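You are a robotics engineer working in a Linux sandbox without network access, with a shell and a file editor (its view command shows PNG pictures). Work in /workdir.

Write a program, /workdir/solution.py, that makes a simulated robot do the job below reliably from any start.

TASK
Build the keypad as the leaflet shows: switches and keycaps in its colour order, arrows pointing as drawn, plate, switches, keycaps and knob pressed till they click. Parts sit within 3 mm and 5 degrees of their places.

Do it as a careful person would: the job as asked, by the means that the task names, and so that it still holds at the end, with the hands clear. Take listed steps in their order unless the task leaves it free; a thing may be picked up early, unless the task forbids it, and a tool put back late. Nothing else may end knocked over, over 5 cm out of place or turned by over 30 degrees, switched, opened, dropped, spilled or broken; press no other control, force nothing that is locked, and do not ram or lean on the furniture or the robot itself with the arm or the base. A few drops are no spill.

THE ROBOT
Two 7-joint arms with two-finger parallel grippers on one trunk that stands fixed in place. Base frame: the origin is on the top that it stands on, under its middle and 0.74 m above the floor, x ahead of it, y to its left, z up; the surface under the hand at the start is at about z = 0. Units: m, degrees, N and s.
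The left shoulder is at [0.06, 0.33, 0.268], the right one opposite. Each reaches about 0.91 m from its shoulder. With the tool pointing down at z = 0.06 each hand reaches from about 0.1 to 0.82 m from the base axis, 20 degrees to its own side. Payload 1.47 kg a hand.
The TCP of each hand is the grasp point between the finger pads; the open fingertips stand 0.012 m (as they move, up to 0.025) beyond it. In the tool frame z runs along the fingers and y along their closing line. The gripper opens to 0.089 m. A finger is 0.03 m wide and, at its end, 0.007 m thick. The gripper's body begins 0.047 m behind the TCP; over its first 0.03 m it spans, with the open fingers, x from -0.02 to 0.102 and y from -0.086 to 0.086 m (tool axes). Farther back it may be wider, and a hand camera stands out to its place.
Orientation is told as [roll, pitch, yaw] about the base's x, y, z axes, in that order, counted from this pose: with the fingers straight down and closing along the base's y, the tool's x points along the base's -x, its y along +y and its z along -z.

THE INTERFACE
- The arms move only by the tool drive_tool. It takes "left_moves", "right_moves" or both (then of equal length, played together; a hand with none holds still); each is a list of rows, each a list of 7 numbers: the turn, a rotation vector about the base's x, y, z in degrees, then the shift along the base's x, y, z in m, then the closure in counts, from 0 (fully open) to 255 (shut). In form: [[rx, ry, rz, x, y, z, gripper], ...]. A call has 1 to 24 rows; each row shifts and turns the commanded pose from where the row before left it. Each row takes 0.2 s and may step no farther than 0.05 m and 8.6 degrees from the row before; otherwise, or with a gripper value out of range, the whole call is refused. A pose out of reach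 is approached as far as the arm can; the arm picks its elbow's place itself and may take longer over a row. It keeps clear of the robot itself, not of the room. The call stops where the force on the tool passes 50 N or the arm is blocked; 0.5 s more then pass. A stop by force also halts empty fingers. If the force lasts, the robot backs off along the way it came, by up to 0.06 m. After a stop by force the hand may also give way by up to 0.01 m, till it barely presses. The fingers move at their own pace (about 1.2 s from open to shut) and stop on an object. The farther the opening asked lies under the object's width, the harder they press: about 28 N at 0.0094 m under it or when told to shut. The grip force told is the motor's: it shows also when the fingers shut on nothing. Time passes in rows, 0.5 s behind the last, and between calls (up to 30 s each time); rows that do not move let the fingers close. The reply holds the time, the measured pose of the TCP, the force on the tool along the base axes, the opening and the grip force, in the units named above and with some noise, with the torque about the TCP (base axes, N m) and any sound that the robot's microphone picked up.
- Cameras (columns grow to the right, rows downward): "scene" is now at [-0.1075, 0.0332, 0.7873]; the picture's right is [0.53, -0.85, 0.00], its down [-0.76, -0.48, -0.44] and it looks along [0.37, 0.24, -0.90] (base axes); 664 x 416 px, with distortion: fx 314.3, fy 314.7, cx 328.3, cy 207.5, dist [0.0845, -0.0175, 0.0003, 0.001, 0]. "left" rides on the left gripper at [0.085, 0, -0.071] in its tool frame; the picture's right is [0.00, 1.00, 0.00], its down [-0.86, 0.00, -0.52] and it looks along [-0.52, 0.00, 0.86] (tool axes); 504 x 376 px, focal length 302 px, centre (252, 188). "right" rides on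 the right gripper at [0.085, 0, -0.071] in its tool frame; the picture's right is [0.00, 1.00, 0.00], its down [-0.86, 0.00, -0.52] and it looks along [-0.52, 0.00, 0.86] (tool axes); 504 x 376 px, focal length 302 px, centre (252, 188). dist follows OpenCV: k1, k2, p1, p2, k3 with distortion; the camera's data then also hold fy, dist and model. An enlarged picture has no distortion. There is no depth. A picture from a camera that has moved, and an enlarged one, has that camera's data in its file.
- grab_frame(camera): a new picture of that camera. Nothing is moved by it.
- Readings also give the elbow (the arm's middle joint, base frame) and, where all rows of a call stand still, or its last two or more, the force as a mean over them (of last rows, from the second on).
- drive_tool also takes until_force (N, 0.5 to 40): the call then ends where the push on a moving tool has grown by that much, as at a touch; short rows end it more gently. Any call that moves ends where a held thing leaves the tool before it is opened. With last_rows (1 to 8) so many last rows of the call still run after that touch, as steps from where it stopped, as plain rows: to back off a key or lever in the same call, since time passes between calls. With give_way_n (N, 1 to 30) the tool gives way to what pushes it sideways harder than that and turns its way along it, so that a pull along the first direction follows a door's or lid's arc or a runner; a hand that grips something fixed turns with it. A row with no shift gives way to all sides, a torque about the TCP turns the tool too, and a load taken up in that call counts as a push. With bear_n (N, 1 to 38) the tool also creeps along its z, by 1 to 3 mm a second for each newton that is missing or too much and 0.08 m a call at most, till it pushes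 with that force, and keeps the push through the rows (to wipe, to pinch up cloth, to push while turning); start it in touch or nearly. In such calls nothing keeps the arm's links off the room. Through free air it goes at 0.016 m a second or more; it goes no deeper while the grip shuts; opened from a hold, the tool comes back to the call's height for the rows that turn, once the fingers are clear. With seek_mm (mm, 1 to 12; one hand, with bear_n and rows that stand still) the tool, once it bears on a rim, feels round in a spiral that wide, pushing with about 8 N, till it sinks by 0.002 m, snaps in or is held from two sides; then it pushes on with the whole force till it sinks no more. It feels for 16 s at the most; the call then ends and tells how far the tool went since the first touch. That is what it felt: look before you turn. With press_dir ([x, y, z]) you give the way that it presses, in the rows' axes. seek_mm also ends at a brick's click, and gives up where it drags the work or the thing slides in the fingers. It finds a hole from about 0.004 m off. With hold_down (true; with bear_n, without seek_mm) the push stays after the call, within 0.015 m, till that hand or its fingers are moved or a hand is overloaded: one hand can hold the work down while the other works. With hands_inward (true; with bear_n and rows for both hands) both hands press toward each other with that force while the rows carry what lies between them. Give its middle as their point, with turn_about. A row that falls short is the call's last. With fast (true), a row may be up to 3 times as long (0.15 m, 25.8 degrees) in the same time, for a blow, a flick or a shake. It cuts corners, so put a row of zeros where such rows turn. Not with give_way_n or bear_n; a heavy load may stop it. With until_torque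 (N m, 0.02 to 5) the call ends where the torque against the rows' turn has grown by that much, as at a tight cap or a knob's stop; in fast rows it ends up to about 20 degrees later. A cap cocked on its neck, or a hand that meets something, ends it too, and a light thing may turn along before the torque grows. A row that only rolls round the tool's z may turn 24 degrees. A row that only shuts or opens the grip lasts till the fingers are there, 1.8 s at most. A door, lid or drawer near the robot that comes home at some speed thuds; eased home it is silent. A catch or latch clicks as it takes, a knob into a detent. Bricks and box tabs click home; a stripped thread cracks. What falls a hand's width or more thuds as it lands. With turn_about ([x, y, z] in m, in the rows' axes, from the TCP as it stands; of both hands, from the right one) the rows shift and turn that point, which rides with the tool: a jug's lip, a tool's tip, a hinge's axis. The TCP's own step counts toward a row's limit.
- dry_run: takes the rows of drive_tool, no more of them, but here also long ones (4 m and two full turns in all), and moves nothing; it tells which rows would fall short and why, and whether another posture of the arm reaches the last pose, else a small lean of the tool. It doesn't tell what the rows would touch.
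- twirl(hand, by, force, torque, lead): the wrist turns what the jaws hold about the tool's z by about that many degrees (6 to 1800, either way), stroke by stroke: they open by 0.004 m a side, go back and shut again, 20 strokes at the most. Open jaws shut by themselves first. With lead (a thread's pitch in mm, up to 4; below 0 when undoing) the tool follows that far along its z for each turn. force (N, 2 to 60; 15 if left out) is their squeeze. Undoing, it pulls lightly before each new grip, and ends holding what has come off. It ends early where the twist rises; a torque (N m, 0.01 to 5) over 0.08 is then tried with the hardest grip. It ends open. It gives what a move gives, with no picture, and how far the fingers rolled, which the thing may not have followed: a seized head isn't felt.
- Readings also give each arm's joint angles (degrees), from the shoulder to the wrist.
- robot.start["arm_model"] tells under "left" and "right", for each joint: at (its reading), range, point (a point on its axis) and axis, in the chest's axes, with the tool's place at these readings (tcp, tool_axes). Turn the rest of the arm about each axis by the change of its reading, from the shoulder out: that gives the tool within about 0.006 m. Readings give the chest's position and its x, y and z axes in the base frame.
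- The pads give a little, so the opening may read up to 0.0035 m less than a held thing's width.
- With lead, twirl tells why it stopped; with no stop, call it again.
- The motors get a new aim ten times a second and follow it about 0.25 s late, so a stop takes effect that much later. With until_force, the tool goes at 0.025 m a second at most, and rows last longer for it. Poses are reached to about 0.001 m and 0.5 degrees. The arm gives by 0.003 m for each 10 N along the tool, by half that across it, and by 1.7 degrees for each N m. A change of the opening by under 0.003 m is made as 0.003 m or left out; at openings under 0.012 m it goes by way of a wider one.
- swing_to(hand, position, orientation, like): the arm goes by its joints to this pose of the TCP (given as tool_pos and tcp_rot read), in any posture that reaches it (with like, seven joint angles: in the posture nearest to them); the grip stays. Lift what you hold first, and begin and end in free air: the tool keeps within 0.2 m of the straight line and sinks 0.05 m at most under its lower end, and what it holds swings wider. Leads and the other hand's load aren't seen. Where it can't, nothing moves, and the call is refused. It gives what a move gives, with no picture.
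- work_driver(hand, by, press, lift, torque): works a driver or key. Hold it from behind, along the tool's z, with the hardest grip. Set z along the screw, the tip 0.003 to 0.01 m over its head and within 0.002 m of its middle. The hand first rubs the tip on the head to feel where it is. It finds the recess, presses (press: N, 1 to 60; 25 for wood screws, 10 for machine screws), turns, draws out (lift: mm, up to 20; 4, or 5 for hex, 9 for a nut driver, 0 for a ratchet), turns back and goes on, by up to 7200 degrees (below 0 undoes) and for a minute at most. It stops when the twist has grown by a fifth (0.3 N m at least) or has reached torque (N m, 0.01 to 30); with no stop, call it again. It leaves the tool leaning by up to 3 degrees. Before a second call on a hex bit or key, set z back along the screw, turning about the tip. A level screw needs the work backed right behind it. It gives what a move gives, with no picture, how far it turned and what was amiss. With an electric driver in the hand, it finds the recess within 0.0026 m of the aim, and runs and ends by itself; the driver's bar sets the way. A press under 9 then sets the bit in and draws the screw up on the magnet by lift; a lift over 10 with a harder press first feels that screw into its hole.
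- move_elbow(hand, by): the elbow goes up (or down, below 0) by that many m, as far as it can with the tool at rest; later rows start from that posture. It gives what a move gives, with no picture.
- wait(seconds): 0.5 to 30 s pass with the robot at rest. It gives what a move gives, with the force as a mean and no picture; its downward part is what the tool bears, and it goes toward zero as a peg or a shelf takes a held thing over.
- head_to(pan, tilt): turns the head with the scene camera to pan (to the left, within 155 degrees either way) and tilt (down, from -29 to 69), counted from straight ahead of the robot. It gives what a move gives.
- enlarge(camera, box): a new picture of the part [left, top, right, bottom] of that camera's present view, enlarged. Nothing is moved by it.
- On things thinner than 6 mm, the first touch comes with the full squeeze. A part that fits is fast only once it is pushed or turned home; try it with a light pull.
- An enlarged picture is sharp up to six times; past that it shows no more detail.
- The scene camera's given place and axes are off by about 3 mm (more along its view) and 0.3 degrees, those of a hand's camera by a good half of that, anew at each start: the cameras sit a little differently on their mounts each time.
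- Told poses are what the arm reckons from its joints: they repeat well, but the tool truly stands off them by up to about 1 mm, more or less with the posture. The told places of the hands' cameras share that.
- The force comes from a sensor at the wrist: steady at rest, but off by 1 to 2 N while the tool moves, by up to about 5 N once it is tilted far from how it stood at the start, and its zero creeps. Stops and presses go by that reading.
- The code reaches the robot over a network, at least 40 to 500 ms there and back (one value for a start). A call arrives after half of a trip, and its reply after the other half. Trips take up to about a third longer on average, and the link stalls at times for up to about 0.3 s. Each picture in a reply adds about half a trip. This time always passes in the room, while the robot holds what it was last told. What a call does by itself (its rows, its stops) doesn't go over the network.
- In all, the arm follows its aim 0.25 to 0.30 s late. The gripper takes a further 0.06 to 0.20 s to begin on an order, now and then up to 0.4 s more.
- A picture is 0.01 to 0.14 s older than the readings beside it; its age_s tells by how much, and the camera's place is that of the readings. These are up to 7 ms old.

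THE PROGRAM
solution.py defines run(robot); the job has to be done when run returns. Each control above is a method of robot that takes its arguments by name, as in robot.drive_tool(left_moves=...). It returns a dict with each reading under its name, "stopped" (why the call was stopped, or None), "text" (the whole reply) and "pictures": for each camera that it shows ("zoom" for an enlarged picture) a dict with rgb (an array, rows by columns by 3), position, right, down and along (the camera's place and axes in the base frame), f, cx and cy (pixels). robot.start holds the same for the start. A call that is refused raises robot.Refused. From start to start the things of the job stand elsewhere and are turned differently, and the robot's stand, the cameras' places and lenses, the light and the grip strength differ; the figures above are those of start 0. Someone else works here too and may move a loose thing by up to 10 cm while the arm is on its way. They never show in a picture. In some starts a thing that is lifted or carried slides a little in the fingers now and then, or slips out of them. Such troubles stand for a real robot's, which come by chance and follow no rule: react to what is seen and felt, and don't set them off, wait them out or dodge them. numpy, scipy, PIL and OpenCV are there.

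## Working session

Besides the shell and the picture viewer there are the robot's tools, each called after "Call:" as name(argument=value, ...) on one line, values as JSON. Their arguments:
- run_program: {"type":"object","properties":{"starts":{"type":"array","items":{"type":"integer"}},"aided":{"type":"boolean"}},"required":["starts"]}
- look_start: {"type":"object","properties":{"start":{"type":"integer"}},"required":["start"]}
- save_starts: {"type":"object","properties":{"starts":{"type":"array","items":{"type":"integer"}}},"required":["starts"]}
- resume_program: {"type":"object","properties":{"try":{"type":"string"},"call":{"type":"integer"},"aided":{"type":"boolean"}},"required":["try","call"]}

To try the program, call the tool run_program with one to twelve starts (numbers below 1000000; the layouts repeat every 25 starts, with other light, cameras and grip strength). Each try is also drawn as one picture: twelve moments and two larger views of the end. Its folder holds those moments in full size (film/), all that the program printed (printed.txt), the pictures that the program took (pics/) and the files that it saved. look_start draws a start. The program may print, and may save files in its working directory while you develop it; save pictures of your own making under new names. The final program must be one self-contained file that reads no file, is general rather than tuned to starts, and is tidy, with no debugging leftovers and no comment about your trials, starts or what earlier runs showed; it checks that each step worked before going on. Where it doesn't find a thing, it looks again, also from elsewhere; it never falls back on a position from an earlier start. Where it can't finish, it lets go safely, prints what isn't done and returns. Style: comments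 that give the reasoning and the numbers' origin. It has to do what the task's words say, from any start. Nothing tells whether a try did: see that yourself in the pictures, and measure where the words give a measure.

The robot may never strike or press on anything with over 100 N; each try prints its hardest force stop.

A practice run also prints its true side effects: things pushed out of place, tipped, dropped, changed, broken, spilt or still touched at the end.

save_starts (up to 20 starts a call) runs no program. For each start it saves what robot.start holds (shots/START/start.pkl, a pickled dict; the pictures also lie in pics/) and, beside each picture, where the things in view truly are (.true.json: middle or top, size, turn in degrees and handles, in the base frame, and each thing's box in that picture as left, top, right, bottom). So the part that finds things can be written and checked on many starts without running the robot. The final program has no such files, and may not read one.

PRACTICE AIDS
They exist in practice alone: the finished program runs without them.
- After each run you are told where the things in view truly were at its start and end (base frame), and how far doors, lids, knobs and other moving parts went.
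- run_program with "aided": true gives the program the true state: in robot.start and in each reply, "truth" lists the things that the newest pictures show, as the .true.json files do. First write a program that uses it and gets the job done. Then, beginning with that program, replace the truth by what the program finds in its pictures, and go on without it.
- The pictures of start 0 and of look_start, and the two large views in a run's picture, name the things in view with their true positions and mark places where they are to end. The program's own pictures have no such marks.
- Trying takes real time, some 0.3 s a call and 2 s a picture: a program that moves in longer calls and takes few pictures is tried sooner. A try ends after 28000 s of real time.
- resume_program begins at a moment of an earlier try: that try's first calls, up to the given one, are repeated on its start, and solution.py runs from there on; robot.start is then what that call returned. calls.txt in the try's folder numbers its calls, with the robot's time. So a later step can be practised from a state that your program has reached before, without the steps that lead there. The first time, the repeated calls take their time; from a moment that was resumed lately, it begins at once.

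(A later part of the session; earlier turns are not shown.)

View /workdir/v.png

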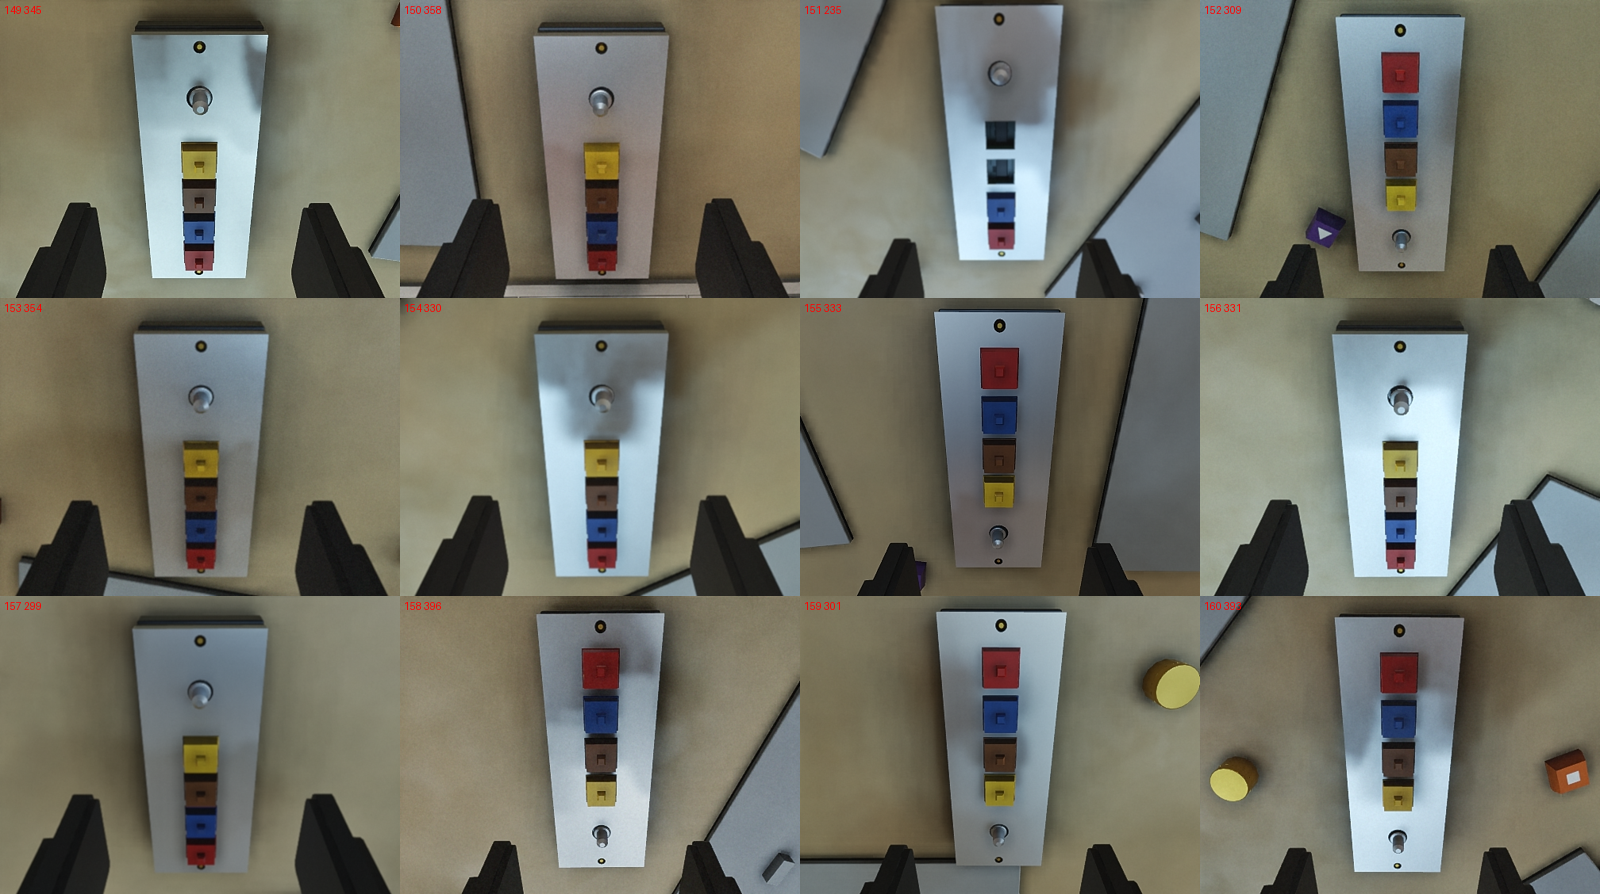

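View /workdir/v2.png

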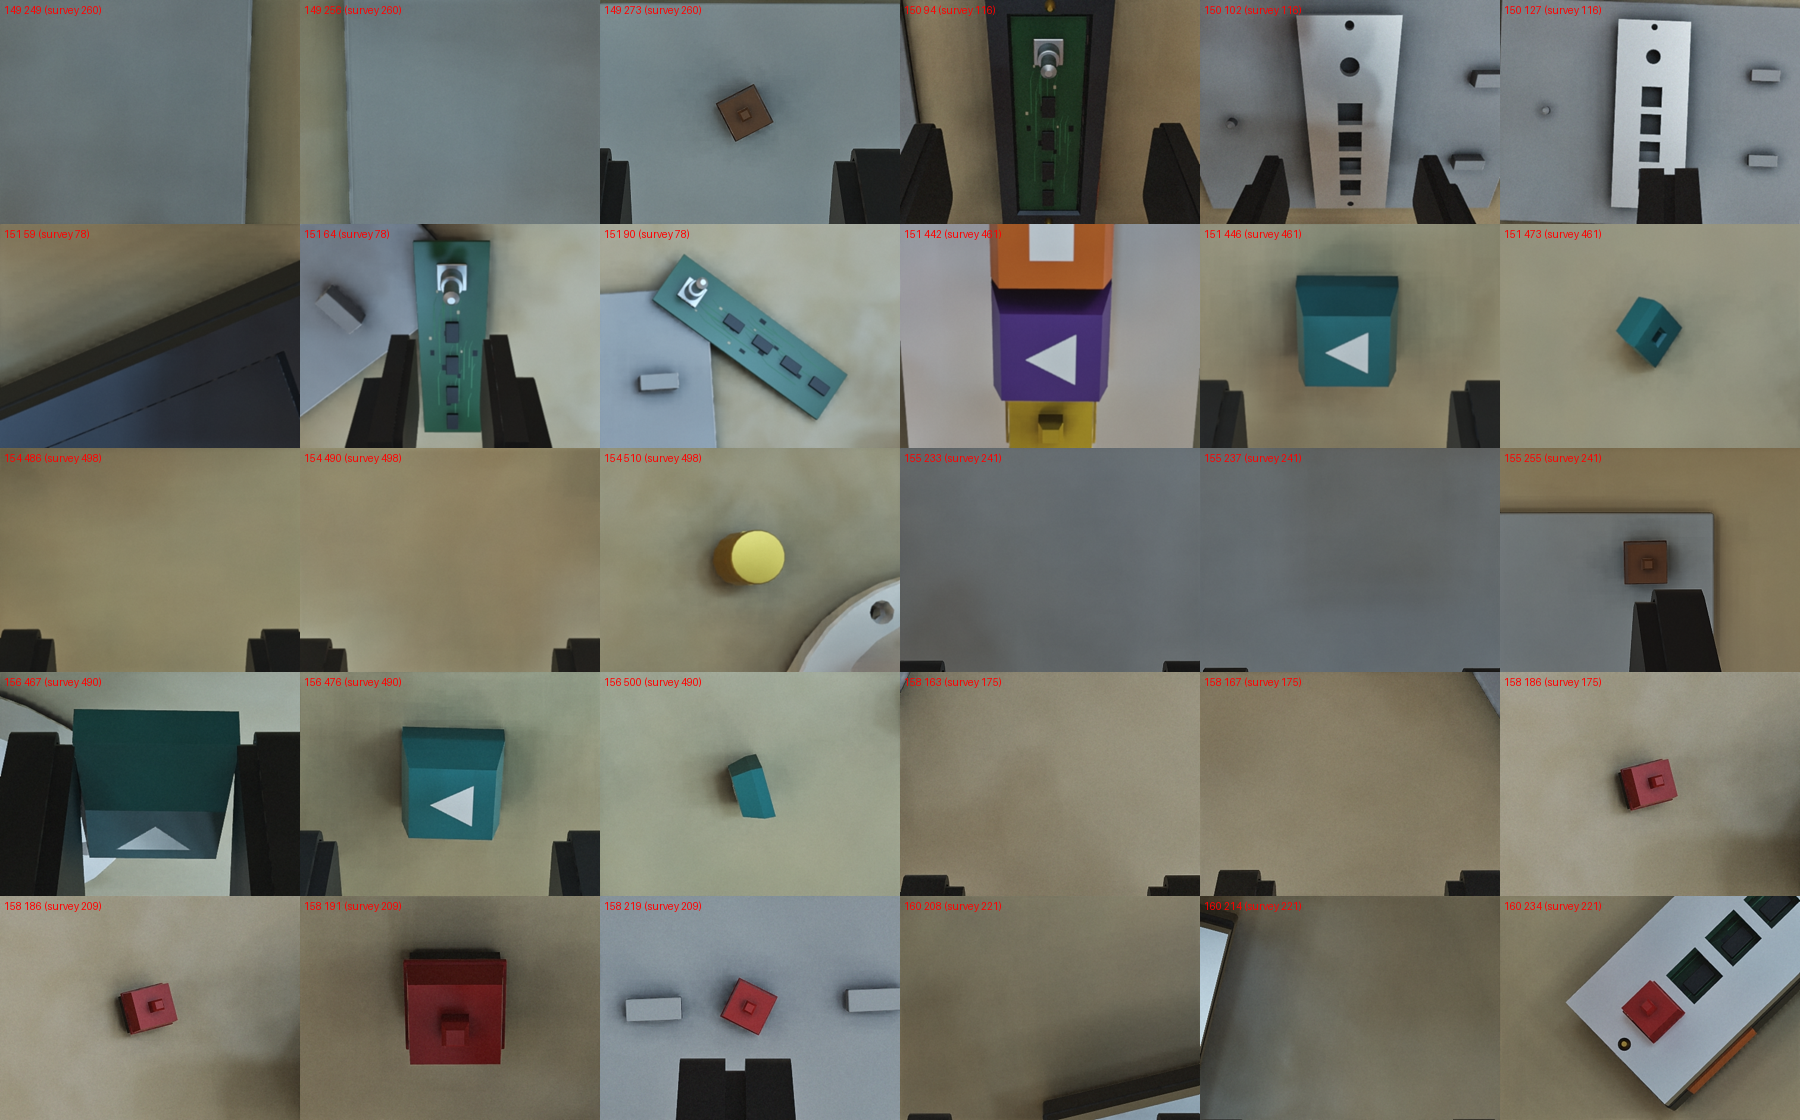

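```bash
cd /workdir && python3 - <<'EOF'
from PIL import Image, ImageDraw
import glob, os
def num(f): return int(os.path.basename(f).split('_')[0])
def sel(s,a,b): return [(f,f'{s} {num(f)}') for f in sorted(glob.glob(f'runs/084_start{s}/pics/*.png'),key=num) if a<=num(f)<=b]
it=sel(151,300,335)[:8]+sel(151,64,90)[:5]+sel(150,102,127)[:5]+sel(160,195,250)[:10]
M=Image.new('RGB',(260*7,194*4))
for k,(f,t) in enumerate(it):
    i=Image.open(f).convert('RGB').resize((260,194)); ImageDraw.Draw(i).text((4,4),t,fill='red'); M.paste(i,((k%7)*260,(k//7)*194))
M.save('v.png')
EOF
md5sum solution.py final_084.py; head -19 solution.py; grep -nE "open\(|pickle|truth|np\.load|imread|imwrite|TODO|debug|start [0-9]|trial|earlier run" solution.py; grep -n "print(" solution.py
```

```text
eec529a799d36b0288b064af7983e81b  solution.py
eec529a799d36b0288b064af7983e81b  final_084.py
"""Build the four-key keypad of the leaflet: board, plate, four switches, four keycaps, knob.

The left hand does the work with its own camera. It looks over the table from above, tells each part by its colour
and by fitting its known shape to enlarged pictures, and measures part and seat again in one view before putting it
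in. A part counts as built in when it has clicked and is seen in its place. Whatever lies awkwardly, has been moved
or has fallen is found again and set down in a free place from where it can be taken properly.
"""

import math
import re
from collections import namedtuple
from itertools import chain, islice, product, tee, zip_longest

import cv2
import numpy as np
from scipy import ndimage
from scipy.spatial.transform import Rotation

MM = 0.001
1966:        print(f"Not certain: the {part.name} {remark}.")
2033:        print(f"Stopped: {trouble}. Not built in:", ", ".join(part.name for part in builder.remaining()))
```

View /workdir/v.png

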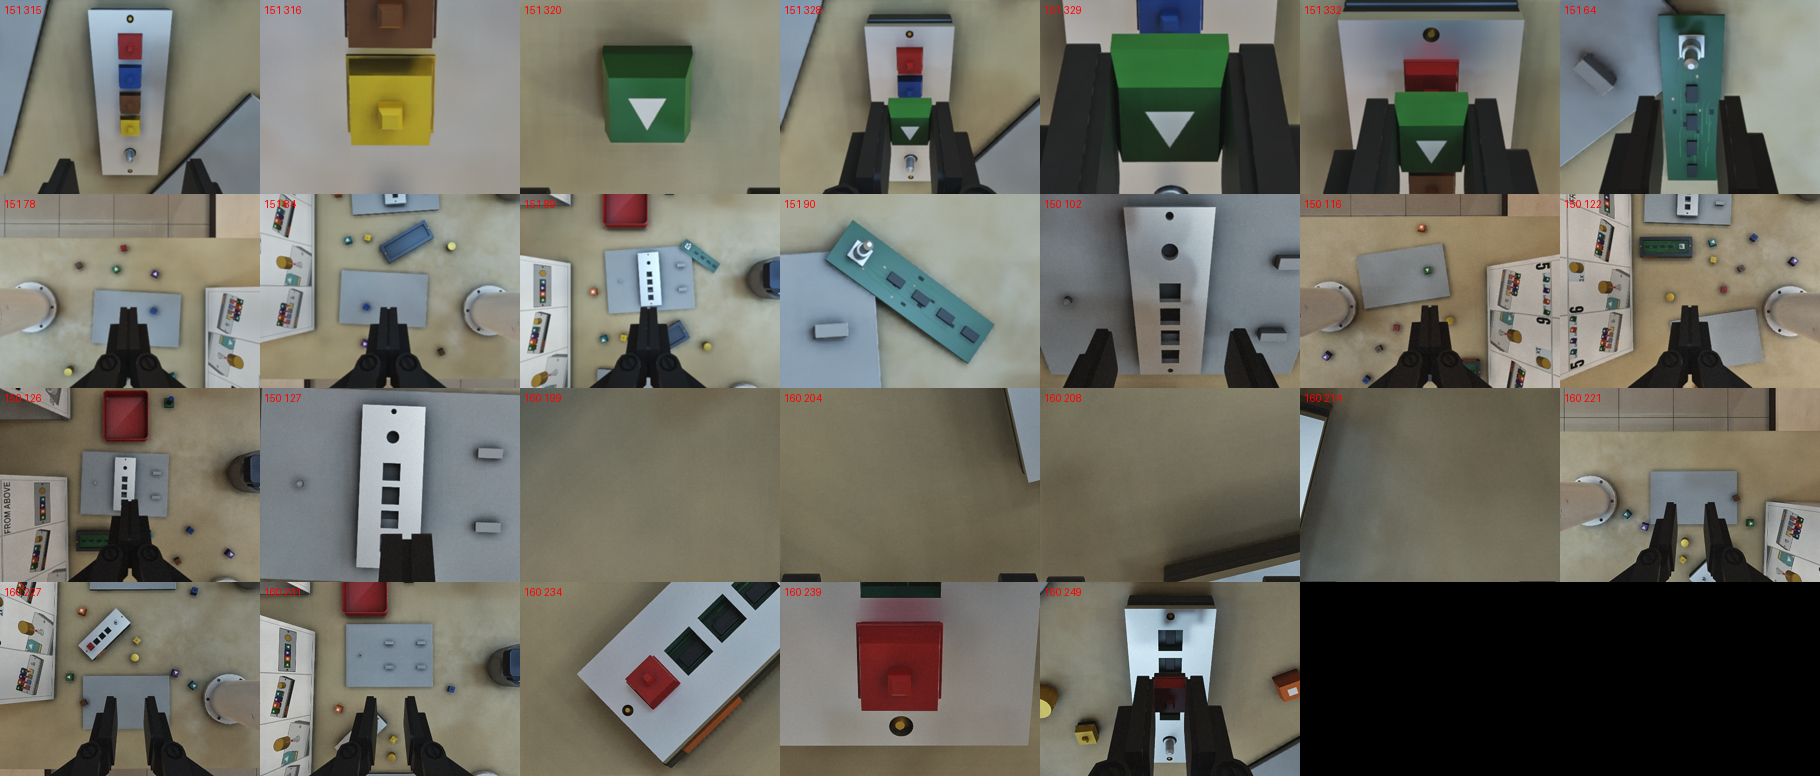

